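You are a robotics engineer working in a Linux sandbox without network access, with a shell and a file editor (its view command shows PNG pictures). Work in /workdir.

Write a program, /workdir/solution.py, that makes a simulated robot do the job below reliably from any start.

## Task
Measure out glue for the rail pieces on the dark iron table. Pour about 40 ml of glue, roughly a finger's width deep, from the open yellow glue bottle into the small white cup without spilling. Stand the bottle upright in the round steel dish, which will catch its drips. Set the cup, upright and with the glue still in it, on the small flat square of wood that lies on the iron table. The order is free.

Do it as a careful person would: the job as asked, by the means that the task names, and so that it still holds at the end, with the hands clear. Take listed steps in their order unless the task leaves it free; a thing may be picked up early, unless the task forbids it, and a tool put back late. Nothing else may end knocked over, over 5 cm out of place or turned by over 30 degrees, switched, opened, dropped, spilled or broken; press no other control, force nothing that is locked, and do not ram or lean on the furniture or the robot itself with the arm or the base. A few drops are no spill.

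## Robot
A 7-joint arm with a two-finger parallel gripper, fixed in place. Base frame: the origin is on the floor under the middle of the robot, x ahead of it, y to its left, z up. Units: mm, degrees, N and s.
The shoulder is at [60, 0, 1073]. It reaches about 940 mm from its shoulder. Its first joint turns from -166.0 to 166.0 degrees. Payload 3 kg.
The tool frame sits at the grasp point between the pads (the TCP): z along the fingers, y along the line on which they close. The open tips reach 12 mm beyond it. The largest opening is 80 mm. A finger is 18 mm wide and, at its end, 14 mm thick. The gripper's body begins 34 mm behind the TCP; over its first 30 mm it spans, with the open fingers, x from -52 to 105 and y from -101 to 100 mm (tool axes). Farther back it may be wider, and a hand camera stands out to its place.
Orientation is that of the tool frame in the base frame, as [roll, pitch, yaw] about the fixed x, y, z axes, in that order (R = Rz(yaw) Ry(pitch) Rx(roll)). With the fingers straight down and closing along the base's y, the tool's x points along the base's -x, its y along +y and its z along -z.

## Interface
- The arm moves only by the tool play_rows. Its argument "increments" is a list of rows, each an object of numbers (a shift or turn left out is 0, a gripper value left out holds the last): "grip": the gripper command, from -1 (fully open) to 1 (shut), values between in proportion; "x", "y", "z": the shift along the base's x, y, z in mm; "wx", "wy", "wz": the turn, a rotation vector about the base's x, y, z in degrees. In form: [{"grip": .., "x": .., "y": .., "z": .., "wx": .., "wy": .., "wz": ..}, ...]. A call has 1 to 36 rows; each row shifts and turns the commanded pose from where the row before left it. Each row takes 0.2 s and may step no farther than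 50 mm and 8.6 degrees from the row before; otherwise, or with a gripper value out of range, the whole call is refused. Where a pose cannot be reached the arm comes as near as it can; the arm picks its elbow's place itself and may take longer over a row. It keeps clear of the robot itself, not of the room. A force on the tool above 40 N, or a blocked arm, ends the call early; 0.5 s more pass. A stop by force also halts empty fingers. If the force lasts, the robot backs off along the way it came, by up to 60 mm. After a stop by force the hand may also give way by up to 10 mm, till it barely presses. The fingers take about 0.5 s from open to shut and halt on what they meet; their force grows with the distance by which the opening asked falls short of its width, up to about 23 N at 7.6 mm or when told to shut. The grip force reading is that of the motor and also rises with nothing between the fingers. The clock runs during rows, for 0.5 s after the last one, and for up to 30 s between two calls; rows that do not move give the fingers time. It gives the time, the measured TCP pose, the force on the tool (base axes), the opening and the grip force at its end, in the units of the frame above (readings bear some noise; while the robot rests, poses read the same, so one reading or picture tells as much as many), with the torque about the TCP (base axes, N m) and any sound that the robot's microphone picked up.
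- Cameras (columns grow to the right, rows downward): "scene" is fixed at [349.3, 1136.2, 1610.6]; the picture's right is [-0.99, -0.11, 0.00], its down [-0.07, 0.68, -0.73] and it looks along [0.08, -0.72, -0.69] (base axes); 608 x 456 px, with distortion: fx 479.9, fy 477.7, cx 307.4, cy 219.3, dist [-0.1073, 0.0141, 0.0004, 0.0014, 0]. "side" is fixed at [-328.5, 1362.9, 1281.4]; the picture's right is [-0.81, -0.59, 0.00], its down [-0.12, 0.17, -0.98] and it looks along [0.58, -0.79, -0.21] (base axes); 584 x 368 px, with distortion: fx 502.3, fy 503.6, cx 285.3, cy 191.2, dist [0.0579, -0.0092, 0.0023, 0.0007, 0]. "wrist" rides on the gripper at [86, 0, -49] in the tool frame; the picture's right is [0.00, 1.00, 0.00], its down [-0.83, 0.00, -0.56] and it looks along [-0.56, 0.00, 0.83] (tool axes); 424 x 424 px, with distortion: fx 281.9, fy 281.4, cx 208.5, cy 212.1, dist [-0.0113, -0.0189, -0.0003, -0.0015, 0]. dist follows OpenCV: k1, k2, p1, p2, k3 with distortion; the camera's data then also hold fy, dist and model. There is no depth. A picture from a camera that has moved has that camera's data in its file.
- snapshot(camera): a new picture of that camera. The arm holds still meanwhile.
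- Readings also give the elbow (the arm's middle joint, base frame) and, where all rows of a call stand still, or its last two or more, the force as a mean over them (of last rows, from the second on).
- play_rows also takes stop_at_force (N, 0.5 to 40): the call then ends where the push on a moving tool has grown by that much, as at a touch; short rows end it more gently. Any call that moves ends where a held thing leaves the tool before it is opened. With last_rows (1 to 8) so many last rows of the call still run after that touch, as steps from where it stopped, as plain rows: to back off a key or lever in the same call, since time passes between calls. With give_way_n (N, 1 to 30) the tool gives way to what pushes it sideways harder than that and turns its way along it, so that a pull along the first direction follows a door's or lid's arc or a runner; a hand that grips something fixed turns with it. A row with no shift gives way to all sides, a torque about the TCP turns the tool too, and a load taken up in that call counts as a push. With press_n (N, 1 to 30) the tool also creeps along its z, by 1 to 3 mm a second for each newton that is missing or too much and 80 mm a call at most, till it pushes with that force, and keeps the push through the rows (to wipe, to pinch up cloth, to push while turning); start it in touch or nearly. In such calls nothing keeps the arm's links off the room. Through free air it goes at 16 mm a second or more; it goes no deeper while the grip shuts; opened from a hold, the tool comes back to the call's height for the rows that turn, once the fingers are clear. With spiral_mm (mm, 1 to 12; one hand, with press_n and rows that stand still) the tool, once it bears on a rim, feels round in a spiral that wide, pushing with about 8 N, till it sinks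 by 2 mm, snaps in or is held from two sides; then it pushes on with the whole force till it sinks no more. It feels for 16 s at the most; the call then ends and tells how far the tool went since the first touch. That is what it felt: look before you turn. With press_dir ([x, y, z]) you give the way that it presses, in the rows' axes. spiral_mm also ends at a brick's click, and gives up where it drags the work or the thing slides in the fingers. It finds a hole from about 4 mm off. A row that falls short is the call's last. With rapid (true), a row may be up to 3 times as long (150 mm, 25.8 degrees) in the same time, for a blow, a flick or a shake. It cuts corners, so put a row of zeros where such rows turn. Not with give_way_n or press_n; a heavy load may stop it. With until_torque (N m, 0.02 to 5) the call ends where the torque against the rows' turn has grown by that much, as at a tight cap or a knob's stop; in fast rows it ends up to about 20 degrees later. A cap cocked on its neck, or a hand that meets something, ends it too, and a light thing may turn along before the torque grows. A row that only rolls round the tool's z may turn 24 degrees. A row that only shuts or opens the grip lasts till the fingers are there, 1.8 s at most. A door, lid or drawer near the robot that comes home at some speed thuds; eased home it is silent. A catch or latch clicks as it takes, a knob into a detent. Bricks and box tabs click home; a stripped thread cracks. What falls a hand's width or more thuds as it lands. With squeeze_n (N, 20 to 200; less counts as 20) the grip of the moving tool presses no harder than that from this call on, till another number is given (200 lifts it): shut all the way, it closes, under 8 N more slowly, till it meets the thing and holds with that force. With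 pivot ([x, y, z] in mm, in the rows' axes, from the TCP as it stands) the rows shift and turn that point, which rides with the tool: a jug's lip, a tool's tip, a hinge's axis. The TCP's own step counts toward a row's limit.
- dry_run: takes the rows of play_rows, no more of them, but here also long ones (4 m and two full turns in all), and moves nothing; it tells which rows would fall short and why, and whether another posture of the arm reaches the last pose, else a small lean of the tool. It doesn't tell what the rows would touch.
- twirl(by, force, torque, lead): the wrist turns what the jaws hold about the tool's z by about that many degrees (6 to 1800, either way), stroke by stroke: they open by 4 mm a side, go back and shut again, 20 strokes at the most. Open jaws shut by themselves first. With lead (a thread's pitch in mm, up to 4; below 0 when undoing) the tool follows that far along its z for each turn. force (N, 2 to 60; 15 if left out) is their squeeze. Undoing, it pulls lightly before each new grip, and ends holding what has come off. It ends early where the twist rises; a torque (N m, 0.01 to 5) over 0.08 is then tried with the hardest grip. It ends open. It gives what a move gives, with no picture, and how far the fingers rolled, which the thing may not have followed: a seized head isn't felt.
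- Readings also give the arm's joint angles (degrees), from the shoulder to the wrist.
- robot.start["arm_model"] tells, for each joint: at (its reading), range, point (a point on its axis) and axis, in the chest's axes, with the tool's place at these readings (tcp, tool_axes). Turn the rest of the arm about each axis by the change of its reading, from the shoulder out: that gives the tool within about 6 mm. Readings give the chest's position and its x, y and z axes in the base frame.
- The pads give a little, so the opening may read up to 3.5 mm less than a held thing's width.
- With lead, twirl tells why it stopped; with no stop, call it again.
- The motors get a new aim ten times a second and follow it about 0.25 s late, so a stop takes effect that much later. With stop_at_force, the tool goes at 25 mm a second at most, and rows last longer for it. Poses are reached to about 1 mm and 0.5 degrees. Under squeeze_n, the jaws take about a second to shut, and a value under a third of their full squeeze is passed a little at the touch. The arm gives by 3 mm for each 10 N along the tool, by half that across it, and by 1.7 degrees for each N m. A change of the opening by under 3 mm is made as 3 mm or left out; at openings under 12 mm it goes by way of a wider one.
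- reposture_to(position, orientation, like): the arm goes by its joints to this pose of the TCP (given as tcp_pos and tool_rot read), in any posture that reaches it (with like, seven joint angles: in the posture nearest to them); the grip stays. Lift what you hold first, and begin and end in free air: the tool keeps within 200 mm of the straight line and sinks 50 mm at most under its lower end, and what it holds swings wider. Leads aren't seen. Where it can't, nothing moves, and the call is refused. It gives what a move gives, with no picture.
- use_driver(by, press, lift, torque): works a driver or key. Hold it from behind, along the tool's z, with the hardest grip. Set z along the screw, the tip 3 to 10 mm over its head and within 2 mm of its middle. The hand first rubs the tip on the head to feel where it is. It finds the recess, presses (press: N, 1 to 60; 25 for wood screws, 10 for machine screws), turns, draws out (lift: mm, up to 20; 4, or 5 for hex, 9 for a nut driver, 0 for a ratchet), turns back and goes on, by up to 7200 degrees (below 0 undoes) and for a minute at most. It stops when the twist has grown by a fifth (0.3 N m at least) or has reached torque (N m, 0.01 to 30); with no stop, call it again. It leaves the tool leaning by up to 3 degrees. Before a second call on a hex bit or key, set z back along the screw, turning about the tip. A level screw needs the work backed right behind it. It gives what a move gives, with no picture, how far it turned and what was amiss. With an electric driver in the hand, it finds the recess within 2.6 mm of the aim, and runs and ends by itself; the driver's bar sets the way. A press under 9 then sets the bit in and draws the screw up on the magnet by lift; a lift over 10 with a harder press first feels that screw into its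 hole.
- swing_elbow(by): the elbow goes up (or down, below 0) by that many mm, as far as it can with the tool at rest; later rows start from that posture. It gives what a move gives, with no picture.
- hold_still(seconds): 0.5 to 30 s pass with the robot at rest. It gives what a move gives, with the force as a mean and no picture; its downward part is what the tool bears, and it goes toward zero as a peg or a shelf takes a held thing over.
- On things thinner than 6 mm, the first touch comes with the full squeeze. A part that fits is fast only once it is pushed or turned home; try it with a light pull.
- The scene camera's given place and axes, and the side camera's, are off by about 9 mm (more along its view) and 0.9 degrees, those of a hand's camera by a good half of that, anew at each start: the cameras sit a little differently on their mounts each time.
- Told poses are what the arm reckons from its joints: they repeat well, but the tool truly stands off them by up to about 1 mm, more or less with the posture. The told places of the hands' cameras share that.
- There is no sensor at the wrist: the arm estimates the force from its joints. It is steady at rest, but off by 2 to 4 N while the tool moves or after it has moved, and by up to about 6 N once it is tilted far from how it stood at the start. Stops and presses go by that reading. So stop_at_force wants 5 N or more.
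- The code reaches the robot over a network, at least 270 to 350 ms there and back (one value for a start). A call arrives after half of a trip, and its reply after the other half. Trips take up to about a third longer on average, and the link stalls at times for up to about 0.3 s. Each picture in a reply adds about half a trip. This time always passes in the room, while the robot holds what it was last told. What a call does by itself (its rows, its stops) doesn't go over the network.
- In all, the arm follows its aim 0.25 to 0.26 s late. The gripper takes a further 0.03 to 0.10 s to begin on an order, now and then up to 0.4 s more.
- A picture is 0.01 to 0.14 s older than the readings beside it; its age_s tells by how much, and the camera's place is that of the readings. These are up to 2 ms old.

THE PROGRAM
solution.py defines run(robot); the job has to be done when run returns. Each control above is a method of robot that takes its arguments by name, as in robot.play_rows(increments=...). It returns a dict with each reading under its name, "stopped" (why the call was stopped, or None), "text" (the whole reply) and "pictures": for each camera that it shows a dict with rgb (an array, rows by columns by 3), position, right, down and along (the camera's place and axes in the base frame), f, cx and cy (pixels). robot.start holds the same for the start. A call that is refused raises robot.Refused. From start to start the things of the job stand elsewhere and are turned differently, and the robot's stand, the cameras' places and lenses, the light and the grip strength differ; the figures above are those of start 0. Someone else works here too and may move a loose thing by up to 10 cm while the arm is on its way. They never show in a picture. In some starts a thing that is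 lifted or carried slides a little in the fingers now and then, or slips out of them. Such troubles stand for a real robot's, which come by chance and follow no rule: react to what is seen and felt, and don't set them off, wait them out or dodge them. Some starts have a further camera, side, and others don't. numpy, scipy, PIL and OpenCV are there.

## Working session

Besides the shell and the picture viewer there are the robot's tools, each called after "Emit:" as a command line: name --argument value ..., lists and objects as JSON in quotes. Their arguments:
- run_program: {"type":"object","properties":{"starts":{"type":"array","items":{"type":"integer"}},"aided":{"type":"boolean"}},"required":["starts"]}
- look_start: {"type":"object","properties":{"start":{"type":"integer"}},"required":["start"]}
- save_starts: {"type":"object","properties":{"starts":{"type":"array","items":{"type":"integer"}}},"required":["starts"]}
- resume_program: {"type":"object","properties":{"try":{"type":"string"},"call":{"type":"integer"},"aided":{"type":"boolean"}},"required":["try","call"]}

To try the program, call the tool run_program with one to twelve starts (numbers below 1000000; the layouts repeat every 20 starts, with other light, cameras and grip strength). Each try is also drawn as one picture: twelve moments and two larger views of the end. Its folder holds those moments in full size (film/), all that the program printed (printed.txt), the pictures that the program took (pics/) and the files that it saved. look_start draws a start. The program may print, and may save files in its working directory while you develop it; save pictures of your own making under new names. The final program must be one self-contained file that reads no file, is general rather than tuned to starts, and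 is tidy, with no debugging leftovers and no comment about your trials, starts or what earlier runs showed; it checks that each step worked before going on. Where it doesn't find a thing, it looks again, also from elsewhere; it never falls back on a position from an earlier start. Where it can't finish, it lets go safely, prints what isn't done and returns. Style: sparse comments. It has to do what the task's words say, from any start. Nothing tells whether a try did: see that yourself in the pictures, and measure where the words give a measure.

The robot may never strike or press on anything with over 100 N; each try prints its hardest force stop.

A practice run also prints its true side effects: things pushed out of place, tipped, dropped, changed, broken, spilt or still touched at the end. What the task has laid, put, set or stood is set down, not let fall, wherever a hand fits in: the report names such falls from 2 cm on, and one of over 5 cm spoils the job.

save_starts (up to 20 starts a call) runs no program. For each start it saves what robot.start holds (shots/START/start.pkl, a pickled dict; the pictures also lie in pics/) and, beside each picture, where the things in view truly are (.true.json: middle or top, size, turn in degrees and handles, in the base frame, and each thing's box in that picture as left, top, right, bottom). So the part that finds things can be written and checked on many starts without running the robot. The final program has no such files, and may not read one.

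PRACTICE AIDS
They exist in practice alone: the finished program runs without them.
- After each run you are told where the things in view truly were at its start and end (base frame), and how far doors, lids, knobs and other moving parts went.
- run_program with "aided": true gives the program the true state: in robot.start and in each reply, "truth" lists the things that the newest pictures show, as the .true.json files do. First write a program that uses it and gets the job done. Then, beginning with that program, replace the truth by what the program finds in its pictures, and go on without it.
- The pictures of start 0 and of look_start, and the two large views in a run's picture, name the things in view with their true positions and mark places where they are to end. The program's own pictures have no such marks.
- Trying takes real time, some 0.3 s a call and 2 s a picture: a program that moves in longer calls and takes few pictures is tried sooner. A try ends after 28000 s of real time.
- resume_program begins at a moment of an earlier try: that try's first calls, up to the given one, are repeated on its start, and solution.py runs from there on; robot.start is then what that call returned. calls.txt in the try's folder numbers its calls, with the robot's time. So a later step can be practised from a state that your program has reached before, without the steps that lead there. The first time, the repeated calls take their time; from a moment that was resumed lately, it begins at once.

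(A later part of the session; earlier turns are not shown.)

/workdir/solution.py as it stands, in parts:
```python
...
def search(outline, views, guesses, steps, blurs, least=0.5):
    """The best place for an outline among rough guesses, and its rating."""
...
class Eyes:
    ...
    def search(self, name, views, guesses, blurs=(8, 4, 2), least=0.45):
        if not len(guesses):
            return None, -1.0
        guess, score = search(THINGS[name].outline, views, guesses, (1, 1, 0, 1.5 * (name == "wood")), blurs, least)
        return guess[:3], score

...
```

```bash
cd /workdir && cat src/*.py > solution.py && cp solution.py keep_030.py && python - <<'E'
import ast,re
s=open('solution.py').read()
t=ast.parse(s)
print(len(s.splitlines()),'lines; longest',max(map(len,s.splitlines())))
names=set()
for n in ast.walk(t):
    if isinstance(n,(ast.FunctionDef,ast.ClassDef)): names.add(n.name)
    if isinstance(n,ast.Name) and isinstance(n.ctx,ast.Store): names.add(n.id)
    if isinstance(n,ast.Attribute) and isinstance(n.ctx,ast.Store): names.add(n.attr)
    if isinstance(n,ast.alias): names.add((n.asname or n.name).split('.')[0])
print('once only:',[n for n in names if len(re.findall(r'\b'+n+r'\b',s))<2])
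print([l for l in s.splitlines() if re.search(r'open\(|truth|pickle|print\(',l)])
E
rm -rf runs/*/pics; df -h . | tail -1
```

```text
1567 lines; longest 119
once only: []
['                print(f"Trying again: {trouble}.")', '        print(f"Giving up: {trouble}.")', '    print("Not done: " + "; ".join(undone) + "." if undone else f"Done, with about {job.poured:.0f} ml in the cup.")']
/dev/vda        252G  5.3G   76G   7% /
```

Emit:
run_program --starts '[700,701,702,703,704,705,706,707,708,709]'

```text
start 700: the program ran to its end; ended at 188 s after 143 calls; force stops 0; side effects: none; picture: runs/030_start700/film.png
truly, at the start (base frame, mm): glue bottle middle [777.0, 374.0, 944.0], turned 29.0 degrees; glue cup middle [664.0, 372.0, 886.0], turned -178.0 degrees; steel parts dish middle [418.0, 681.0, 881.0], turned -164.0 degrees; rail offcut middle [506.0, 374.0, 870.0], turned 4.0 degrees; red nozzle cover middle [670.0, 173.0, 907.0], turned 90.0 degrees; nozzle cap middle [670.0, 173.0, 886.0], turned 90.0 degrees; fence middle [699.0, 256.0, 891.0], slid to 0.0 (shut -920.0, open 570.0)
truly, at the end (base frame, mm): glue bottle middle [419.0, 680.0, 958.0], turned 77.0 degrees; glue cup middle [505.0, 376.0, 906.0], turned -176.0 degrees; steel parts dish middle [418.0, 681.0, 881.0], turned -164.0 degrees; rail offcut middle [506.0, 374.0, 870.0], turned 4.0 degrees; fence middle [699.0, 256.0, 891.0], slid to 0.0 (shut -920.0, open 570.0); red nozzle cover middle [670.0, 173.0, 907.0], turned 90.0 degrees; oil jar lid middle [685.0, 565.0, 865.0], turned 90.0 degrees; upper right bar clamp pull pin middle [873.0, 464.0, 934.0], slid to -0.0 (shut 0.0, open 7.0); upper right bar clamp tail stop middle [882.0, 464.0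, 986.0], slid to 0.0 (shut -337.0, open 180.0); jar of finishing oil middle [780.0, 575.0, 903.0], turned 90.0 degrees; fence lock lever middle [197.0, 256.0, 777.0], turned to -0.0 degrees (shut 0.0, open 75.0); middle bar clamp pull pin middle [873.0, 52.0, 964.0], slid to -0.0 (shut 0.0, open 7.0); oil brush middle [745.0, 650.0, 868.0], turned 178.0 degrees; middle bar clamp tail stop middle [882.0, 52.0, 912.0], slid to 0.0 (shut -337.0, open 180.0)
truly, parts that move: fence slides from -920 (shut) to 570 (open) mm: 0 at the start, 0 to 0 on the way, 0 at the end; upper right bar clamp tail stop slides from -337 (shut) to 180 (open) mm: 0 at the start, 0 to 0 on the way, 0 at the end; upper right bar clamp pull pin slides from 0 (shut) to 7 (open) mm: -0 at the start, -0 to -0 on the way, -0 at the end; middle bar clamp pull pin slides from 0 (shut) to 7 (open) mm: -0 at the start, -0 to -0 on the way, -0 at the end; middle bar clamp tail stop slides from -337 (shut) to 180 (open) mm: 0 at the start, 0 to 0 on the way, 0 at the end; fence lock lever turns from 0 (shut) to 75 (open) degrees: -0 at the start, -0 to -0 on the way, -0 at the end
Done, with about 40 ml in the cup.

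start 701: the program ran to its end; ended at 174 s after 135 calls; force stops 0; side effects: none; picture: runs/030_start701/film.png
truly, at the start (base frame, mm): glue bottle middle [764.0, -306.0, 944.0], turned -128.0 degrees; glue cup middle [660.0, -215.0, 886.0], turned 134.0 degrees; steel parts dish middle [701.0, 30.0, 881.0], turned 70.0 degrees; rail offcut middle [500.0, -29.0, 870.0], turned -88.0 degrees; red nozzle cover middle [560.0, -387.0, 907.0], turned 45.0 degrees; nozzle cap middle [560.0, -387.0, 886.0], turned 45.0 degrees; fence middle [640.0, -348.0, 891.0], slid to 0.0 (shut -920.0, open 570.0)
truly, at the end (base frame, mm): glue bottle middle [703.0, 29.0, 958.0], turned -41.0 degrees; glue cup middle [502.0, -27.0, 906.0], turned 137.0 degrees; steel parts dish middle [701.0, 30.0, 881.0], turned 70.0 degrees; rail offcut middle [500.0, -29.0, 870.0], turned -88.0 degrees; red nozzle cover middle [560.0, -387.0, 907.0], turned 45.0 degrees; fence middle [640.0, -348.0, 891.0], slid to 0.0 (shut -920.0, open 570.0); fence lock lever middle [285.0, 6.0, 777.0], turned to -0.0 degrees (shut 0.0, open 75.0); oil jar lid middle [849.0, -120.0, 865.0], turned 45.0 degrees; jar of finishing oil middle [923.0, -181.0, 903.0], turned 45.0 degrees
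truly, parts that move: fence slides from -920 (shut) to 570 (open) mm: 0 at the start, 0 to 0 on the way, 0 at the end; upper right bar clamp tail stop slides from -337 (shut) to 180 (open) mm: 0 at the start, 0 to 0 on the way, 0 at the end; upper right bar clamp pull pin slides from 0 (shut) to 7 (open) mm: -0 at the start, -0 to -0 on the way, -0 at the end; middle bar clamp pull pin slides from 0 (shut) to 7 (open) mm: -0 at the start, -0 to -0 on the way, -0 at the end; fence lock lever turns from 0 (shut) to 75 (open) degrees: -0 at the start, -0 to -0 on the way, -0 at the end; middle bar clamp tail stop slides from -337 (shut) to 180 (open) mm: 0 at the start, 0 to 0 on the way, 0 at the end
Done, with about 40 ml in the cup.

start 702: the program ran to its end; ended at 199 s after 148 calls; force stops 0; side effects: none; picture: runs/030_start702/film.png
truly, at the start (base frame, mm): glue bottle middle [848.0, 370.0, 944.0], turned -179.0 degrees; glue cup middle [635.0, 406.0, 886.0], turned -64.0 degrees; steel parts dish middle [542.0, 595.0, 881.0], turned 87.0 degrees; rail offcut middle [443.0, 421.0, 870.0], turned -101.0 degrees; fence lock lever middle [197.0, 256.0, 777.0], turned to -0.0 degrees (shut 0.0, open 75.0)
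truly, at the end (base frame, mm): glue bottle middle [541.0, 596.0, 958.0], turned -144.0 degrees; glue cup middle [444.0, 426.0, 906.0], turned -61.0 degrees; steel parts dish middle [542.0, 595.0, 881.0], turned 87.0 degrees; rail offcut middle [443.0, 421.0, 870.0], turned -101.0 degrees; fence middle [699.0, 256.0, 891.0], slid to 0.0 (shut -920.0, open 570.0); red nozzle cover middle [670.0, 173.0, 907.0], turned 90.0 degrees; nozzle cap middle [670.0, 173.0, 886.0], turned 90.0 degrees; oil jar lid middle [685.0, 565.0, 865.0], turned 90.0 degrees; fence lock lever middle [197.0, 256.0, 777.0], turned to -0.0 degrees (shut 0.0, open 75.0); jar of finishing oil middle [780.0, 575.0, 903.0], turned 90.0 degrees; wax sponge middle [600.0, 730.0, 876.0]; oil brush middle [745.0, 650.0, 868.0], turned 178.0 degrees; upper right bar clamp pull pin middle [873.0, 464.0, 934.0], slid to -0.0 (shut 0.0, open 7.0); upper right bar clamp tail stop middle [882.0, 464.0, 986.0], slid to 0.0 (shut -337.0, open 180.0)
truly, parts that move: fence lock lever turns from 0 (shut) to 75 (open) degrees: -0 at the start, -0 to -0 on the way, -0 at the end; upper right bar clamp tail stop slides from -337 (shut) to 180 (open) mm: 0 at the start, 0 to 0 on the way, 0 at the end; fence slides from -920 (shut) to 570 (open) mm: 0 at the start, 0 to 0 on the way, 0 at the end; upper right bar clamp pull pin slides from 0 (shut) to 7 (open) mm: -0 at the start, -0 to -0 on the way, -0 at the end; middle bar clamp pull pin slides from 0 (shut) to 7 (open) mm: -0 at the start, -0 to -0 on the way, -0 at the end; middle bar clamp tail stop slides from -337 (shut) to 180 (open) mm: 0 at the start, 0 to 0 on the way, 0 at the end; right bar clamp pull pin slides from 0 (shut) to 7 (open) mm: -0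 at the start, -0 to -0 on the way, -0 at the end; right bar clamp tail stop slides from -337 (shut) to 180 (open) mm: 0 at the start, 0 to 0 on the way, 0 at the end
Done, with about 38 ml in the cup.

start 703: the program ran to its end; ended at 190 s after 139 calls; force stops 0; side effects: none; picture: runs/030_start703/film.png
truly, at the start (base frame, mm): glue bottle middle [787.0, -329.0, 944.0], turned 84.0 degrees; glue cup middle [700.0, -255.0, 886.0], turned 110.0 degrees; steel parts dish middle [699.0, 95.0, 881.0], turned 123.0 degrees; rail offcut middle [577.0, -112.0, 870.0], turned -144.0 degrees; red nozzle cover middle [561.0, -387.0, 907.0], turned 45.0 degrees; fence lock lever middle [285.0, 6.0, 777.0], turned to -0.0 degrees (shut 0.0, open 75.0); nozzle cap middle [561.0, -387.0, 886.0], turned 45.0 degrees; fence middle [640.0, -348.0, 891.0], slid to 0.0 (shut -920.0, open 570.0)
truly, at the end (base frame, mm): glue bottle middle [699.0, 95.0, 958.0], turned 177.0 degrees; glue cup middle [578.0, -111.0, 906.0], turned 111.0 degrees; steel parts dish middle [699.0, 95.0, 881.0], turned 123.0 degrees; rail offcut middle [577.0, -112.0, 870.0], turned -144.0 degrees; fence middle [640.0, -348.0, 891.0], slid to 0.0 (shut -920.0, open 570.0); oil jar lid middle [849.0, -120.0, 865.0], turned 45.0 degrees; jar of finishing oil middle [923.0, -180.0, 903.0], turned 45.0 degrees; upper right bar clamp pull pin middle [910.0, -325.0, 934.0], slid to -0.0 (shut 0.0, open 7.0); upper right bar clamp tail stop middle [917.0, -331.0, 986.0], slid to 0.0 (shut -337.0, open 180.0); oil brush middle [951.0, -103.0, 868.0], turned 133.0 degrees; fence lock lever middle [285.0, 6.0, 777.0], turned to -0.0 degrees (shut 0.0, open 75.0);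 middle bar clamp tail stop middle [625.0, -622.0, 912.0], slid to 0.0 (shut -337.0, open 180.0); wax sponge middle [905.0, 57.0, 876.0]
truly, parts that move: fence lock lever turns from 0 (shut) to 75 (open) degrees: -0 at the start, -0 to -0 on the way, -0 at the end; fence slides from -920 (shut) to 570 (open) mm: 0 at the start, 0 to 0 on the way, 0 at the end; upper right bar clamp tail stop slides from -337 (shut) to 180 (open) mm: 0 at the start, 0 to 0 on the way, 0 at the end; upper right bar clamp pull pin slides from 0 (shut) to 7 (open) mm: -0 at the start, -0 to -0 on the way, -0 at the end; middle bar clamp tail stop slides from -337 (shut) to 180 (open) mm: 0 at the start, 0 to 0 on the way, 0 at the end; right bar clamp pull pin slides from 0 (shut) to 7 (open) mm: -0 at the start, -0 to -0 on the way, -0 at the end
Done, with about 38 ml in the cup.

start 704: the program ran to its end; ended at 184 s after 134 calls; force stops 0; side effects: none; picture: runs/030_start704/film.png
truly, at the start (base frame, mm): glue bottle middle [788.0, -363.0, 944.0], turned -114.0 degrees; glue cup middle [662.0, -197.0, 886.0], turned -62.0 degrees; steel parts dish middle [721.0, 104.0, 881.0], turned -52.0 degrees; rail offcut middle [542.0, 14.0, 870.0], turned 6.0 degrees; fence lock lever middle [285.0, 6.0, 777.0], turned to -0.0 degrees (shut 0.0, open 75.0)
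truly, at the end (base frame, mm): glue bottle middle [719.0, 106.0, 958.0], turned -123.0 degrees; glue cup middle [542.0, 17.0, 906.0], turned -58.0 degrees; steel parts dish middle [721.0, 104.0, 881.0], turned -52.0 degrees; rail offcut middle [542.0, 14.0, 870.0], turned 6.0 degrees; fence lock lever middle [285.0, 6.0, 777.0], turned to -0.0 degrees (shut 0.0, open 75.0)
truly, parts that move: fence lock lever turns from 0 (shut) to 75 (open) degrees: -0 at the start, -0 to -0 on the way, -0 at the end; upper right bar clamp tail stop slides from -337 (shut) to 180 (open) mm: 0 at the start, 0 to 0 on the way, 0 at the end; fence slides from -920 (shut) to 570 (open) mm: 0 at the start, 0 to 0 on the way, 0 at the end; upper right bar clamp pull pin slides from 0 (shut) to 7 (open) mm: -0 at the start, -0 to -0 on the way, -0 at the end; middle bar clamp pull pin slides from 0 (shut) to 7 (open) mm: -0 at the start, -0 to -0 on the way, -0 at the end; middle bar clamp tail stop slides from -337 (shut) to 180 (open) mm: 0 at the start, 0 to 0 on the way, 0 at the end
Done, with about 43 ml in the cup.

start 705: the program ran to its end; ended at 234 s after 167 calls; force stops 0; side effects: none; picture: runs/030_start705/film.png
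truly, at the start (base frame, mm): glue bottle middle [709.0, 465.0, 944.0], turned -18.0 degrees; glue cup middle [572.0, 446.0, 886.0], turned 121.0 degrees; steel parts dish middle [231.0, 383.0, 881.0], turned -15.0 degrees; rail offcut middle [453.0, 231.0, 870.0], turned 95.0 degrees; oil jar lid middle [474.0, 495.0, 865.0], turned 135.0 degrees
truly, at the end (base frame, mm): glue bottle middle [230.0, 383.0, 958.0], turned 37.0 degrees; glue cup middle [452.0, 230.0, 906.0], turned 75.0 degrees; steel parts dish middle [231.0, 383.0, 881.0], turned -15.0 degrees; rail offcut middle [453.0, 231.0, 870.0], turned 95.0 degrees; fence middle [702.0, 286.0, 891.0], slid to 0.0 (shut -920.0, open 570.0); nozzle cap middle [741.0, 207.0, 886.0], turned 135.0 degrees; oil jar lid middle [474.0, 495.0, 865.0], turned 135.0 degrees; fence lock lever middle [347.0, -69.0, 777.0], turned to -0.0 degrees (shut 0.0, open 75.0); jar of finishing oil middle [534.0, 569.0, 903.0], turned 135.0 degrees; upper right bar clamp pull pin middle [678.0, 556.0, 934.0], slid to -0.0 (shut 0.0, open 7.0); upper right bar clamp tail stop middle [685.0, 563.0, 986.0], slid to 0.0 (shut -337.0, open 180.0)
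truly, parts that move: upper right bar clamp tail stop slides from -337 (shut) to 180 (open) mm: 0 at the start, 0 to 0 on the way, 0 at the end; fence slides from -920 (shut) to 570 (open) mm: 0 at the start, 0 to 0 on the way, 0 at the end; upper right bar clamp pull pin slides from 0 (shut) to 7 (open) mm: -0 at the start, -0 to -0 on the way, -0 at the end; middle bar clamp pull pin slides from 0 (shut) to 7 (open) mm: -0 at the start, -0 to -0 on the way, -0 at the end; right bar clamp pull pin slides from 0 (shut) to 7 (open) mm: -0 at the start, -0 to -0 on the way, -0 at the end; right bar clamp tail stop slides from -337 (shut) to 180 (open) mm: 0 at the start, 0 to 0 on the way, 0 at the end; fence lock lever turns from 0 (shut) to 75 (open) degrees: -0 at the start, -0 to -0 on the way, -0 at the end; middle bar clamp tail stop slides from -337 (shut) to 180 (open) mm: 0 at the start, 0 to 0 on the way, 0 at the end
Trying again: a move was stopped: stopped in row 6: the held thing left the tool; the commanded pose is now the measured one.
Done, with about 43 ml in the cup.

start 706: the program ran to its end; ended at 184 s after 139 calls; force stops 0; side effects: none; picture: runs/030_start706/film.png
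truly, at the start (base frame, mm): glue bottle middle [867.0, 372.0, 944.0], turned 154.0 degrees; glue cup middle [427.0, 498.0, 886.0], turned 74.0 degrees; steel parts dish middle [588.0, 550.0, 881.0], turned 90.0 degrees; rail offcut middle [472.0, 375.0, 870.0], turned 63.0 degrees; red nozzle cover middle [720.0, 173.0, 907.0], turned 90.0 degrees
truly, at the end (base frame, mm): glue bottle middle [589.0, 554.0, 958.0], turned -170.0 degrees; glue cup middle [473.0, 378.0, 906.0], turned 76.0 degrees; steel parts dish middle [588.0, 550.0, 881.0], turned 90.0 degrees; rail offcut middle [472.0, 375.0, 870.0], turned 63.0 degrees; red nozzle cover middle [720.0, 173.0, 907.0], turned 90.0 degrees; fence middle [749.0, 256.0, 891.0], slid to 0.0 (shut -920.0, open 570.0); fence lock lever middle [247.0, 256.0, 777.0], turned to -0.0 degrees (shut 0.0, open 75.0); oil jar lid middle [735.0, 565.0, 865.0], turned 90.0 degrees
truly, parts that move: upper right bar clamp tail stop slides from -337 (shut) to 180 (open) mm: 0 at the start, 0 to 0 on the way, 0 at the end; fence slides from -920 (shut) to 570 (open) mm: 0 at the start, 0 to 0 on the way, 0 at the end; upper right bar clamp pull pin slides from 0 (shut) to 7 (open) mm: -0 at the start, -0 to -0 on the way, -0 at the end; middle bar clamp pull pin slides from 0 (shut) to 7 (open) mm: -0 at the start, -0 to -0 on the way, -0 at the end; fence lock lever turns from 0 (shut) to 75 (open) degrees: -0 at the start, -0 to -0 on the way, -0 at the end; middle bar clamp tail stop slides from -337 (shut) to 180 (open) mm: 0 at the start, 0 to 0 on the way, 0 at the end; right bar clamp pull pin slides from 0 (shut) to 7 (open) mm: -0 at the start, -0 to -0 on the way, -0 at the end; right bar clamp tail stop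 slides from -337 (shut) to 180 (open) mm: 0 at the start, 0 to 0 on the way, 0 at the end
Done, with about 43 ml in the cup.

start 707: the program ran to its end; ended at 177 s after 131 calls; force stops 0; side effects: none; picture: runs/030_start707/film.png
truly, at the start (base frame, mm): glue bottle middle [811.0, 163.0, 944.0], turned 122.0 degrees; glue cup middle [717.0, 370.0, 886.0], turned 94.0 degrees; steel parts dish middle [551.0, 468.0, 881.0], turned -97.0 degrees; rail offcut middle [406.0, 570.0, 870.0], turned -9.0 degrees; red nozzle cover middle [720.0, 173.0, 907.0], turned 90.0 degrees
truly, at the end (base frame, mm): glue bottle middle [549.0, 472.0, 958.0], turned -136.0 degrees; glue cup middle [407.0, 569.0, 906.0], turned 94.0 degrees; steel parts dish middle [551.0, 468.0, 881.0], turned -97.0 degrees; rail offcut middle [406.0, 570.0, 870.0], turned -9.0 degrees; oil jar lid middle [735.0, 565.0, 865.0], turned 90.0 degrees; wax sponge middle [650.0, 730.0, 876.0]; fence lock lever middle [247.0, 256.0, 777.0], turned to -0.0 degrees (shut 0.0, open 75.0); fence middle [749.0, 256.0, 891.0], slid to 0.0 (shut -920.0, open 570.0); oil brush middle [795.0, 650.0, 868.0], turned 178.0 degrees
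truly, parts that move: upper right bar clamp tail stop slides from -337 (shut) to 180 (open) mm: 0 at the start, 0 to 0 on the way, 0 at the end; fence slides from -920 (shut) to 570 (open) mm: 0 at the start, 0 to 0 on the way, 0 at the end; upper right bar clamp pull pin slides from 0 (shut) to 7 (open) mm: -0 at the start, -0 to -0 on the way, -0 at the end; middle bar clamp pull pin slides from 0 (shut) to 7 (open) mm: -0 at the start, -0 to -0 on the way, -0 at the end; middle bar clamp tail stop slides from -337 (shut) to 180 (open) mm: 0 at the start, 0 to 0 on the way, 0 at the end; fence lock lever turns from 0 (shut) to 75 (open) degrees: -0 at the start, -0 to -0 on the way, -0 at the end
Done, with about 40 ml in the cup.

start 708: the program ran to its end; ended at 193 s after 150 calls; force stops 0; side effects: none; picture: runs/030_start708/film.png
truly, at the start (base frame, mm): glue bottle middle [714.0, 372.0, 944.0], turned 69.0 degrees; glue cup middle [581.0, 356.0, 886.0], turned 105.0 degrees; steel parts dish middle [397.0, 571.0, 881.0], turned 51.0 degrees; rail offcut middle [429.0, 385.0, 870.0], turned -86.0 degrees; red nozzle cover middle [670.0, 173.0, 907.0], turned 90.0 degrees
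truly, at the end (base frame, mm): glue bottle middle [404.0, 573.0, 958.0], turned 51.0 degrees; glue cup middle [430.0, 385.0, 906.0], turned 71.0 degrees; steel parts dish middle [397.0, 571.0, 881.0], turned 51.0 degrees; rail offcut middle [429.0, 385.0, 870.0], turned -86.0 degrees; oil jar lid middle [685.0, 565.0, 865.0], turned 90.0 degrees; wax sponge middle [600.0, 730.0, 876.0]; fence middle [699.0, 256.0, 891.0], slid to -0.0 (shut -920.0, open 570.0); fence lock lever middle [197.0, 256.0, 777.0], turned to -0.0 degrees (shut 0.0, open 75.0); red nozzle cover middle [670.0, 173.0, 907.0], turned 90.0 degrees; nozzle cap middle [670.0, 173.0, 886.0], turned 90.0 degrees; jar of finishing oil middle [780.0, 575.0, 903.0], turned 90.0 degrees
truly, parts that move: upper right bar clamp tail stop slides from -337 (shut) to 180 (open) mm: 0 at the start, 0 to 0 on the way, 0 at the end; fence slides from -920 (shut) to 570 (open) mm: -0 at the start, -0 to -0 on the way, -0 at the end; upper right bar clamp pull pin slides from 0 (shut) to 7 (open) mm: -0 at the start, -0 to -0 on the way, -0 at the end; middle bar clamp pull pin slides from 0 (shut) to 7 (open) mm: -0 at the start, -0 to -0 on the way, -0 at the end; fence lock lever turns from 0 (shut) to 75 (open) degrees: -0 at the start, -0 to -0 on the way, -0 at the end; middle bar clamp tail stop slides from -337 (shut) to 180 (open) mm: 0 at the start, 0 to 0 on the way, 0 at the end
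Done, with about 44 ml in the cup.

start 709: the program ran to its end; ended at 200 s after 122 calls; force stops 0; side effects: none; picture: runs/030_start709/film.png
truly, at the start (base frame, mm): glue bottle middle [812.0, 348.0, 944.0], turned 29.0 degrees; glue cup middle [580.0, 418.0, 886.0], turned -49.0 degrees; steel parts dish middle [426.0, 633.0, 881.0], turned 67.0 degrees; rail offcut middle [391.0, 466.0, 870.0], turned -115.0 degrees; red nozzle cover middle [670.0, 173.0, 907.0], turned 90.0 degrees; nozzle cap middle [670.0, 173.0, 886.0], turned 90.0 degrees; fence middle [699.0, 256.0, 891.0], slid to -0.0 (shut -920.0, open 570.0)
truly, at the end (base frame, mm): glue bottle middle [814.0, 348.0, 944.0], turned 34.0 degrees; glue cup middle [391.0, 466.0, 906.0], turned -50.0 degrees; steel parts dish middle [426.0, 633.0, 881.0], turned 67.0 degrees; rail offcut middle [391.0, 466.0, 870.0], turned -115.0 degrees; red nozzle cover middle [670.0, 173.0, 907.0], turned 90.0 degrees; nozzle cap middle [670.0, 173.0, 886.0], turned 90.0 degrees; fence middle [699.0, 256.0, 891.0], slid to -0.0 (shut -920.0, open 570.0)
truly, parts that move: fence slides from -920 (shut) to 570 (open) mm: -0 at the start, -0 to -0 on the way, -0 at the end; upper right bar clamp tail stop slides from -337 (shut) to 180 (open) mm: 0 at the start, 0 to 0 on the way, 0 at the end; upper right bar clamp pull pin slides from 0 (shut) to 7 (open) mm: -0 at the start, -0 to -0 on the way, -0 at the end; middle bar clamp pull pin slides from 0 (shut) to 7 (open) mm: -0 at the start, -0 to -0 on the way, -0 at the end; middle bar clamp tail stop slides from -337 (shut) to 180 (open) mm: 0 at the start, 0 to 0 on the way, 0 at the end; fence lock lever turns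 from 0 (shut) to 75 (open) degrees: -0 at the start, -0 to -0 on the way, -0 at the end
Trying again: cannot see into the cup.
Giving up: could not find the cup.
Not done: the cup is not on the wood; the cup holds 0 ml of glue; the bottle is not in the dish.
```

View /workdir/runs/030_start709/film.png

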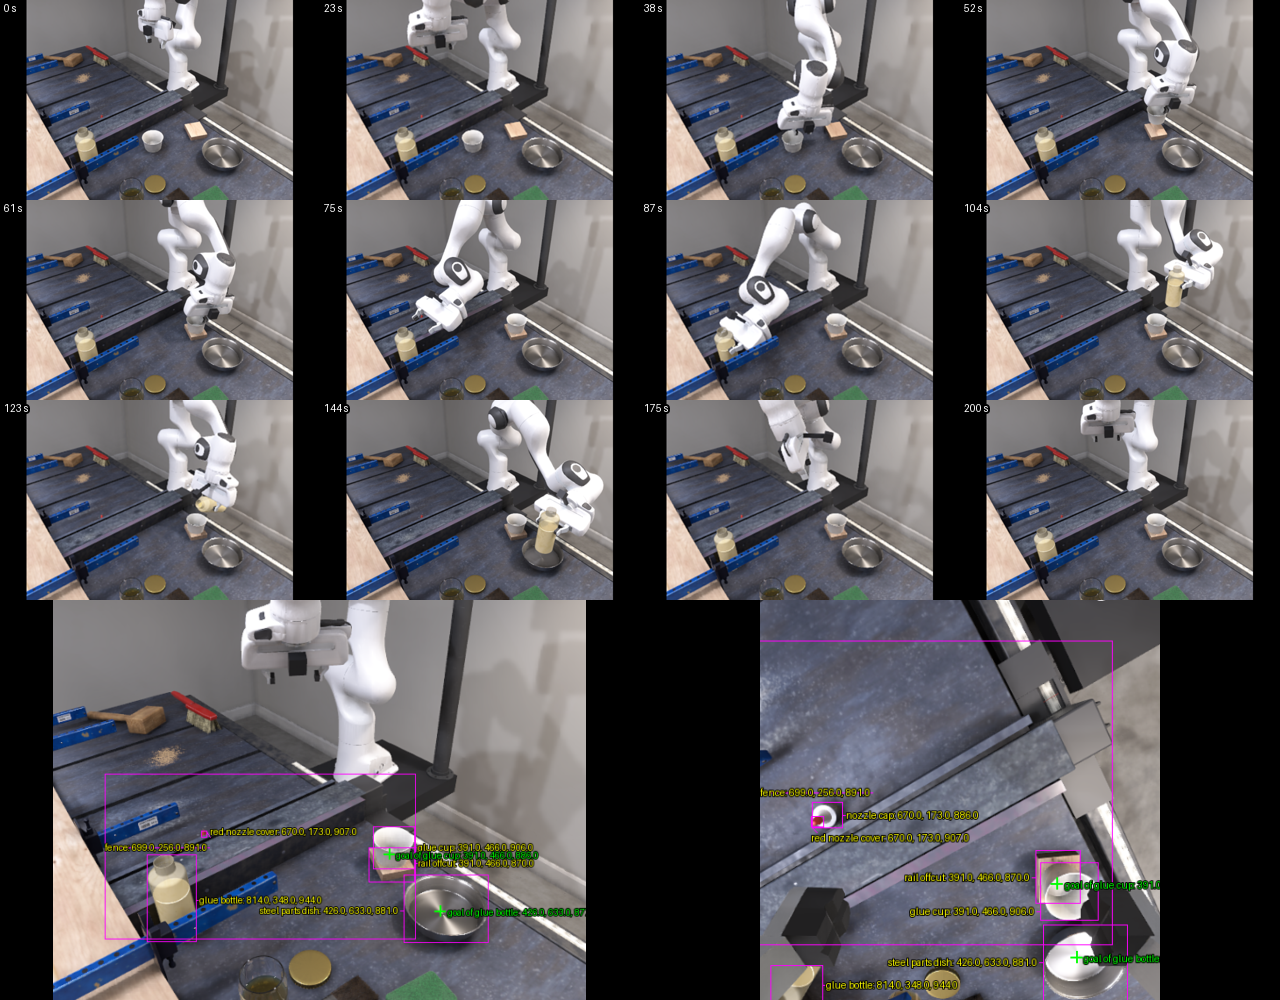

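```bash
cd /workdir && ls runs/030_start709 && ls runs/030_start709/pics | tr '\n' ' ' && cut -c1-110 runs/030_start709/calls.txt | sed -n 30,125p; cat src/b_see.py
```

```text
calls.txt
film
film.png
pics
printed.txt
solution.py
000_scene.json 000_scene.png 000_side.json 000_side.png 000_wrist.json 000_wrist.png 002_wrist.json 002_wrist.png 005_wrist.json 005_wrist.png 008_wrist.json 008_wrist.png 010_wrist.json 010_wrist.png 013_wrist.json 013_wrist.png 014_scene.json 014_scene.png 016_wrist.json 016_wrist.png 017_scene.json 017_scene.png 019_wrist.json 019_wrist.png 021_wrist.json 021_wrist.png 024_wrist.json 024_wrist.png 026_wrist.json 026_wrist.png 028_wrist.json 028_wrist.png 031_wrist.json 031_wrist.png 037_wrist.json 037_wrist.png 038_scene.json 038_scene.png 040_wrist.json 040_wrist.png 041_scene.json 041_scene.png 043_wrist.json 043_wrist.png 045_scene.json 045_scene.png 048_wrist.json 048_wrist.png 049_scene.json 049_scene.png 052_wrist.json 052_wrist.png 053_scene.json 053_scene.png 055_wrist.json 055_wrist.png 057_wrist.json 057_wrist.png 060_wrist.json 060_wrist.png 062_wrist.json 062_wrist.png 064_wrist.json 064_wrist.png 067_wrist.json 067_wrist.png 069_wrist.json 069_wrist.png 074_wrist.json 074_wrist.png 075_wrist.json 075_wrist.png 076_scene.json 076_scene.png 078_wrist.json 078_wrist.png 079_wrist.json 079_wrist.png 082_wrist.json 082_wrist.png 084_wrist.json 084_wrist.png 086_wrist.json 086_wrist.png 088_wrist.json 088_wrist.png 091_wrist.json 091_wrist.png 093_wrist.json 093_wrist.png 095_wrist.json 095_wrist.png 098_wrist.json 098_wrist.png 100_wrist.json 100_wrist.png 102_wrist.json 102_wrist.png 104_wrist.json 104_wrist.png 110_wrist.json 110_wrist.png 112_wrist.json 112_wrist.png 113_scene.json 113_scene.png 117_wrist.json 117_wrist.png 129_wrist.json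 129_wrist.png 131_wrist.json 131_wrist.png 133_wrist.json 133_wrist.png 136_wrist.json 136_wrist.png 138_wrist.json 138_wrist.png 140_wrist.json 140_wrist.png 143_wrist.json 143_wrist.png 30 51.6 s play_rows
31 51.9 s snapshot
32 52.4 s snapshot
33 54.1 s play_rows
34 54.5 s snapshot
35 55.0 s snapshot
36 59.9 s play_rows
37 60.2 s snapshot
38 60.7 s snapshot
39 62.3 s play_rows
40 64.8 s play_rows
41 65.1 s snapshot
42 65.6 s snapshot
43 74.0 s play_rows
44 74.3 s snapshot
45 74.8 s snapshot
46 76.6 s play_rows
47 77.0 s snapshot
48 78.6 s play_rows
49 78.9 s snapshot
50 80.5 s play_rows
51 80.9 s snapshot
52 82.5 s play_rows
53 82.8 s snapshot
54 84.4 s play_rows
55 84.7 s snapshot
56 86.7 s play_rows
57 87.0 s snapshot
58 88.6 s play_rows
59 89.0 s snapshot
60 95.2 s play_rows
61 102.3 s play_rows
62 102.6 s snapshot
63 103.3 s snapshot
64 103.8 s snapshot
65 107.5 s play_rows
66 107.9 s snapshot
67 108.6 s snapshot
68 110.1 s play_rows
69 110.4 s snapshot
70 111.9 s play_rows
71 112.3 s snapshot
72 113.8 s play_rows
73 114.1 s snapshot
74 115.6 s play_rows
75 116.0 s snapshot
76 117.5 s play_rows
77 117.8 s snapshot
78 119.3 s play_rows
79 119.6 s snapshot
80 121.2 s play_rows
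81 121.5 s snapshot
82 123.0 s play_rows
83 123.3 s snapshot
84 124.9 s play_rows
85 125.3 s snapshot
86 126.8 s play_rows
87 127.2 s snapshot
88 128.7 s play_rows
89 129.0 s snapshot
90 133.7 s play_rows
91 135.3 s play_rows
92 141.3 s play_rows
93 141.7 s snapshot
94 143.2 s play_rows
95 143.5 s snapshot
96 144.0 s snapshot
97 147.7 s play_rows
98 154.5 s play_rows
99 154.8 s snapshot
100 156.3 s play_rows
101 157.8 s play_rows
102 162.5 s play_rows
103 163.8 s play_rows
104 166.6 s play_rows
105 169.0 s play_rows
106 170.8 s play_rows
107 175.4 s reposture_to
108 176.5 s play_rows
109 176.9 s snapshot
110 180.3 s play_rows
111 180.7 s snapshot
112 184.0 s play_rows
113 184.4 s snapshot
114 188.1 s play_rows
115 188.4 s snapshot
116 191.5 s play_rows
117 191.8 s snapshot
118 194.8 s play_rows
119 195.2 s snapshot
120 198.3 s play_rows
121 198.6 s snapshot
122 200.0 s play_rows


class View:
    """An undistorted picture with its camera."""

    def __init__(self, picture):
        self.axes = Rotation.from_matrix(np.c_[picture["right"], picture["down"], picture["along"]]).as_matrix()
        self.position = np.array(picture["position"], float)
        self.lens = np.array([[picture["f"], 0, picture["cx"]],
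                              [0, picture.get("fy", picture["f"]), picture["cy"]], [0, 0, 1]])
        size = picture["rgb"].shape[1::-1]
        u, v = cv2.initUndistortRectifyMap(self.lens, np.array(picture.get("dist", [0.0] * 5)), None, self.lens,
                                           size, cv2.CV_32FC1)
        self.rgb = cv2.remap(picture["rgb"], u, v, cv2.INTER_CUBIC)
        self.seen = ((u > 1) & (v > 1) & (u < size[0] - 2) & (v < size[1] - 2)).astype(np.uint8)
        self.channels = {}

    def corrected(self, mount):
        """The view with its camera shifted (mm) and turned (degrees) in its own axes."""
        view = copy.copy(self)
        view.position = self.position + self.axes @ mount[:3]
        view.axes = self.axes @ Rotation.from_rotvec(mount[3:], degrees=True).as_matrix()
        return view

    def without(self, solids):
        """The view less what these convex sets of points cover."""
        view = copy.copy(self)
        view.seen, view.channels = self.seen.copy(), {}
        for points in solids:
            pixels = self.project(points)
            pixels = pixels[pixels[:, 0] != -9999]
            if len(pixels) > 2:
                cv2.fillConvexPoly(view.seen, cv2.convexHull(np.int32(pixels)), 0)
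        return view

    def project(self, points):
        p = (points - self.position).astype(np.float32) @ (self.axes @ self.lens.T).astype(np.float32)
        return np.where(p[..., 2:] > 5, p[..., :2] / np.maximum(p[..., 2:], 5), np.float32(-9999))

    def pixel_at(self, point):
        """The size of a pixel there, in mm."""
        return min(norm(point - self.position) / self.lens[0, 0], 2.5)

    def rays(self, pixels):
        rays = np.c_[pixels, np.ones(len(pixels))] @ np.linalg.inv(self.lens).T @ self.axes.T
        return rays / norm(rays)[:, None]

    def channel(self, name):
        if name not in self.channels:
            r, g, b = np.moveaxis(cv2.GaussianBlur(self.rgb.astype(np.float32), (0, 0), 0.6), -1, 0) + 15
            self.channels[name] = np.where(self.seen, {
                "bright": lambda: np.log(r + g + b),
                "white": lambda: np.log(np.minimum(np.minimum(r, g), b)),
                "red": lambda: np.log(r),
                "warm": lambda: np.log(r / b),
                "yellow": lambda: np.log(g / b),
                "green": lambda: np.log(g / r),
                "blue": lambda: np.clip(np.log(b / r), 0.45, 1.0),
            }[name](), np.float32(np.nan))
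        return self.channels[name]

    def sample(self, name, points):
        """The channel's values where the points appear; NaN for those out of sight."""
        pixels = self.project(points).reshape(-1, points.shape[-2], 2)
        values = [cv2.remap(self.channel(name), part, None, cv2.INTER_LINEAR, borderValue=np.nan)
                  for part in np.array_split(pixels, len(pixels) // 30000 + 1)]
        return np.concatenate(values).reshape(points.shape[:-1])

    def step(self, name, inside, outside, full):
        """How much higher the channel is inside an outline than outside, levelling off near full."""
        return np.tanh((self.sample(name, inside) - self.sample(name, outside)) / full)


def placed(points, guesses):
    """The points as each guess (x, y, z, turn) would put them."""
    return points @ np.swapaxes(yaw_matrix(guesses[:, 3]), 1, 2) + guesses[:, None, :3]


def circle(radius, z, count=32):
    return radius * unit(np.arange(count) * 360 / count) + z * UP


def ball_solids(balls):
    around = grid(*[(-1, 0, 1)] * 3)
    return balls[:, None, :3] + 1.1 * balls[:, None, 3:] * around / np.maximum(norm(around), 1)[:, None]


def grid(*ranges):
    return np.stack(np.meshgrid(*ranges, indexing="ij"), -1).reshape(-1, len(ranges)).astype(float)


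def rate(outline, views, guesses, blur, least=0.5):
    """The mean evidence for each guess; too little of its outline in sight counts against it."""
    scores = []
    for part in np.array_split(guesses, len(guesses) // 4000 + 1):
        evidence = np.stack([outline(view, part, max(blur, 2 * view.pixel_at(part[0, :3]))) for view in views], 1)
        count = np.maximum(np.isfinite(evidence).sum((1, 2)), least * evidence.shape[2] * len(views) ** 0.5)
        scores.append(np.nansum(evidence, (1, 2)) / count)
    return np.concatenate(scores)


def climb(outline, views, guess, steps, blurs, least=0.5):
    """Moves a guess to where it rates best, in steps that shrink with the blur."""
    around = grid(*[np.array([0, -1, 1, -2, 2]) * step if step else [0] for step in steps])
    for blur in blurs:
        for _ in range(6):
            guesses = guess + around * blur / 3
            scores = rate(outline, views, guesses, blur, least)
            guess = guesses[scores.argmax()]
            if scores.argmax() == 0:
                break
    return guess, scores.max()


def search(outline, views, guesses, steps, blurs, least=0.5):
    """The best place for an outline among rough guesses, and its rating."""
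    scores = rate(outline, views, guesses, blurs[0], least)
    found = []
    for _ in range(5):
        if scores.max() > 0.5 * max([score for _, score in found], default=-2):
            best = guesses[scores.argmax()]
            found.append(climb(outline, views, best, steps, blurs, least))
            scores[norm(guesses[:, :2] - best[:2]) < 4 * blurs[0]] = -2
    return max(found, key=lambda item: item[1])


def line(a, b, count):
    return np.linspace(a, b, count, dtype=float)


def rough_furniture(view, guesses, blur):
    """The blue clamp bars, the panel's edge and the white scale, as seen from afar."""
    x, y = np.eye(3)[:2]
    bars = np.concatenate([line((375, box[1].mean(), box[2].mean()), (min(box[0, 1], 900) - 35, box[1].mean(),
                                box[2].mean()), 10 if box[0, 1] > 900 else 5) for box in FURNITURE[4::2]])
    panel, scale = line((575, -500, 947), (575, 550, 947), 14), line((-50, 160, 856), (-50, 660, 856), 8)
    pairs = [("blue", bars, bars + 70 * y, 0.3), ("blue", bars, bars - 70 * y, 0.3),
             ("warm", panel + 1.5 * blur * x, panel - (25 + 1.5 * blur) * x, 0.2),
             ("white", scale, scale + 28 * x, 0.8), ("white", scale, scale - 28 * x, 0.8)]
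    return np.concatenate([view.step(name, placed(a, guesses), placed(b, guesses), full)
                           for name, a, b, full in pairs], -1)


def furniture_outline(view, guesses, blur):
    x, y = np.eye(3)[:2] * blur
    panel, front = line((575, -300, 947), (575, 550, 947), 30), line((0, 150, TABLE), (0, 690, TABLE), 20)
    bar, fence = line((360, 208, 1009), (520, 208, 1009), 12), line((20, 59, 922), (550, 59, 922), 20)
    side = np.sign((view.position - placed(bar[:1], guesses)[0, 0]) @ unit(guesses[0, 3] + 90))
    bar = bar - (0, 7 * side, 0)
    pairs = [("red", panel + x, panel - x, 0.6), ("bright", front + x, front - x, 0.6),
             ("blue", bar + side * y, bar - side * y, 0.3), ("red", fence - y, fence + y, 0.4)]
    return np.concatenate([view.step(name, placed(a, guesses), placed(b, guesses), full)
                           for name, a, b, full in pairs], -1)


def find_room(views):
    span = np.arange(-500, 501, 25)
    guess, score = search(rough_furniture, views, grid(span, span, [0], np.arange(-180, 180, 4)), (1, 1, 0, 0.15),
                          (20, 10, 5), least=1)
    return Room(guess[:2], guess[3]), score


def refine_room(room, views):
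    guess, _ = climb(furniture_outline, views, np.r_[room.origin, room.yaw], (1, 1, 0, 0.15), (12, 6, 3, 2))
    return Room(guess[:2], guess[3])


def calibrate(views):
    """How the wrist camera really sits, from points matched between views and the table's height."""
    sift = cv2.SIFT_create(contrastThreshold=0.012)
    features = [sift.detectAndCompute(cv2.cvtColor(view.rgb, cv2.COLOR_RGB2GRAY),
                                      cv2.erode(view.seen, np.ones((9, 9)))) for view in views]
    index, rays = [], []
    for pair in itertools.combinations([i for i, (keys, _) in enumerate(features) if len(keys) > 20], 2):
        matches = [(a.queryIdx, a.trainIdx) for a, b in cv2.BFMatcher().knnMatch(
            features[pair[0]][1], features[pair[1]][1], k=2) if a.distance < 0.78 * b.distance]
        if len(matches) > 8:
            index += [pair] * len(matches)
            rays.append(np.stack([views[i].rays(np.array([features[i][0][k].pt for k in keys]) - 0.25) @ views[i].axes
                                  for i, keys in zip(pair, zip(*matches))], 1))
    if len(index) < 60:
        return np.zeros(6)
    index, rays = np.array(index), np.concatenate(rays)
    axes, places = np.array([view.axes for view in views])[index], np.array([view.position for view in views])[index]

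    def crossing(mount):
        origins = places + axes @ mount[:3]
        turned = rays @ Rotation.from_rotvec(mount[3:], degrees=True).as_matrix().T
        a, b = np.einsum("nkij,nkj->kni", axes, turned)
        normal, base = np.cross(a, b), origins[:, 1] - origins[:, 0]
        sine = norm(normal) + 1e-6
        depth = (np.cross(base, b) * normal).sum(1) / sine ** 2
        pixels = (base * normal).sum(1) / sine / (np.abs(depth) + 100) * views[0].lens[0, 0]
        return pixels, (origins[:, 0, 2] + depth * a[:, 2] - TABLE) * sine

    def residuals(mount, matched, flat):
        pixels, height = crossing(mount)
        return np.r_[pixels[matched], 0.7 * height[flat], mount / (6, 6, 6, 0.7, 0.7, 0.7)]

    mount = np.zeros(6)
    for off, above in ((10, 6), (3, 3), (1.5, 1.5)):
        pixels, height = crossing(mount)
        matched = np.abs(pixels) < off
        mount = least_squares(residuals, mount, args=(matched, matched & (np.abs(height) < above)),
                              loss="cauchy", f_scale=0.6).x
    return mount
```

```bash
cd /workdir && cp -r runs/030_start709 keep709 && python - <<'E'
import cv2,numpy as np
P='keep709/pics/%03d_wrist.png'
ims=[]
for k in (75,78,84,91,95,98,102,104,110,112,129,131,133,136,138,140):
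    im=cv2.imread(P%k);im=cv2.resize(im,(350,350),interpolation=cv2.INTER_AREA);cv2.putText(im,str(k),(5,20),0,.7,(0,0,255),2);ims.append(im)
cv2.imwrite('h5.png',np.vstack([np.hstack(ims[i:i+4]) for i in range(0,16,4)]))
E
cat keep709/pics/104_wrist.json; cat z_log.py
```

```text
{"position": [403.1, 467.7, 1041.9], "right": [0.0074, -0.9998, 0.0198], "down": [-0.9109, 0.0014, 0.4129], "along": [-0.4127, -0.0211, -0.9106], "f": 281.9, "cx": 208.5, "cy": 212.1, "fy": 281.4, "dist": [-0.0113, -0.0189, -0.0003, -0.0015, 0], "model": "radial", "age_s": 0.034}
import pickle, contextlib, traceback
NM={'bottle':'glue bottle','cup':'glue cup','dish':'steel parts dish','wood':'rail offcut'}
class Spy:
    """logs every call"""
    def __init__(s,robot):
        s.r=robot;s.start=robot.start;s.Refused=robot.Refused;s.log=[];s.T={};s.job=None;s.last=robot.start;s.upd(robot.start)
    def upd(s,r):
        for t in r.get('truth',[]):
            n=t['name'];held=s.job and s.job.held and NM[s.job.held]
            if n in s.T and n!=held and n!=getattr(s,'was',None) and norm(np.array(t['centre'])-s.T[n]['centre'])>3: print('   MOVED',n,s.T[n]['centre'],t['centre'],t['tilt'],s.last['time_s'])
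            s.T[n]=t
        s.was=s.job and s.job.held and NM[s.job.held]
    def __getattr__(s,n):
        def f(**k):
            r=getattr(s.r,n)(**k)
            if n=='snapshot':
                s.upd(r);j=s.job;c=k['camera']
                tag='/'.join([f.name for f in traceback.extract_stack() if f.name in TAGS][-3:])
                s.log.append((tag,c,r['pictures'][c],{k:v for k,v in s.last.items() if k not in('pictures','truth','arm_model')},r.get('truth',[]),
                    dict(at=dict(j.eyes.at),held=j.held,hold=j.hold and {k:v for k,v in vars(j.hold).items() if k!='thing'},mount=j.eyes.mount,room=j.eyes.room and (j.eyes.room.origin,j.eyes.room.yaw),T=dict(s.T),tilt=j.tilt,sm=j.eyes.scene_mount)))
            else:
                s.last=r
                if r['stopped']: print('   stop',r['time_s'],r['stopped'][:60],r['tcp_pos'],r['width'],r['contact_force'])
            return r
        return f
TAGS='close_in set_down survey locate take put pour trickle inspect check_result carry settled check_hold gauge recover put_aside'.split()
def traced(job):
    def tp(n):
        t=job.move.robot.T.get(NM.get(n))
        return t and np.r_[t['centre'][:2],t['foot_top_z'][0]]
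    def errs(): return ' '.join(n[0]+(str((p-tp(n)).round()) if tp(n) is not None else str(p.round())) for n,p in job.eyes.at.items() if n!=job.held and n!='jar')
    for n in ('take','pour','put','hover','set_down','inspect','put_aside','set_back','trickle','leave'):
        def w(f,n=n):
            def g(*a): print(job.move.reply['time_s'],n,*[x for x in a if isinstance(x,str)],job.move.pose.round(),job.move.width,job.move.reply['grasp_force']);return f(*a)
            return g
        setattr(job,n,w(getattr(job,n)))
    E=job.eyes
    def after(n,show):
        f=getattr(E,n)
        def g(*a): r=f(*a);show(r,*a);return r
        setattr(E,n,g)
    after('seek',lambda r,v:print('   seek',len(v),errs(),'jar' in E.at))
    after('review',lambda r,*a:print('   rev',{k[0]:round(float(v)) for k,v in r.items() if v>.5},errs()))
    after('gauge',lambda r,*a:print(f'   {job.move.reply['time_s']} {job.tilt:.1f} {-1 if r is None else r:.1f}'))
    after('confirms',lambda r,*a:print(f'   {job.move.reply['time_s']} {job.move.pose[2]-860:.1f} 1.0','' if r else 'NO'))
    old={}
    def hs(r,h,*a):
        if old.get('f') is not h.foot: print('   hold',h.foot,round(h.pitch,1))
        old['f']=h.foot
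    after('update_hold',hs)
_run,_Job=run,Job
def run(robot):
    global Job
    np.set_printoptions(precision=1,suppress=True,linewidth=150);spy=Spy(robot)
    def Job(r):
        j=spy.job=_Job(r);traced(j);return j
    with open('out.txt','w') as f,contextlib.redirect_stdout(f):
        try: _run(spy)
        except Exception as x: print(traceback.format_exc());print('CRASH',repr(x)[:100])
    print(*[l[:100].strip() for l in open('out.txt') if l.startswith(('Try','Giv','Done','Not','CRASH'))][-4:],sep='\n',end='');pickle.dump(spy.log[:160],open('log.pkl','wb'))
```

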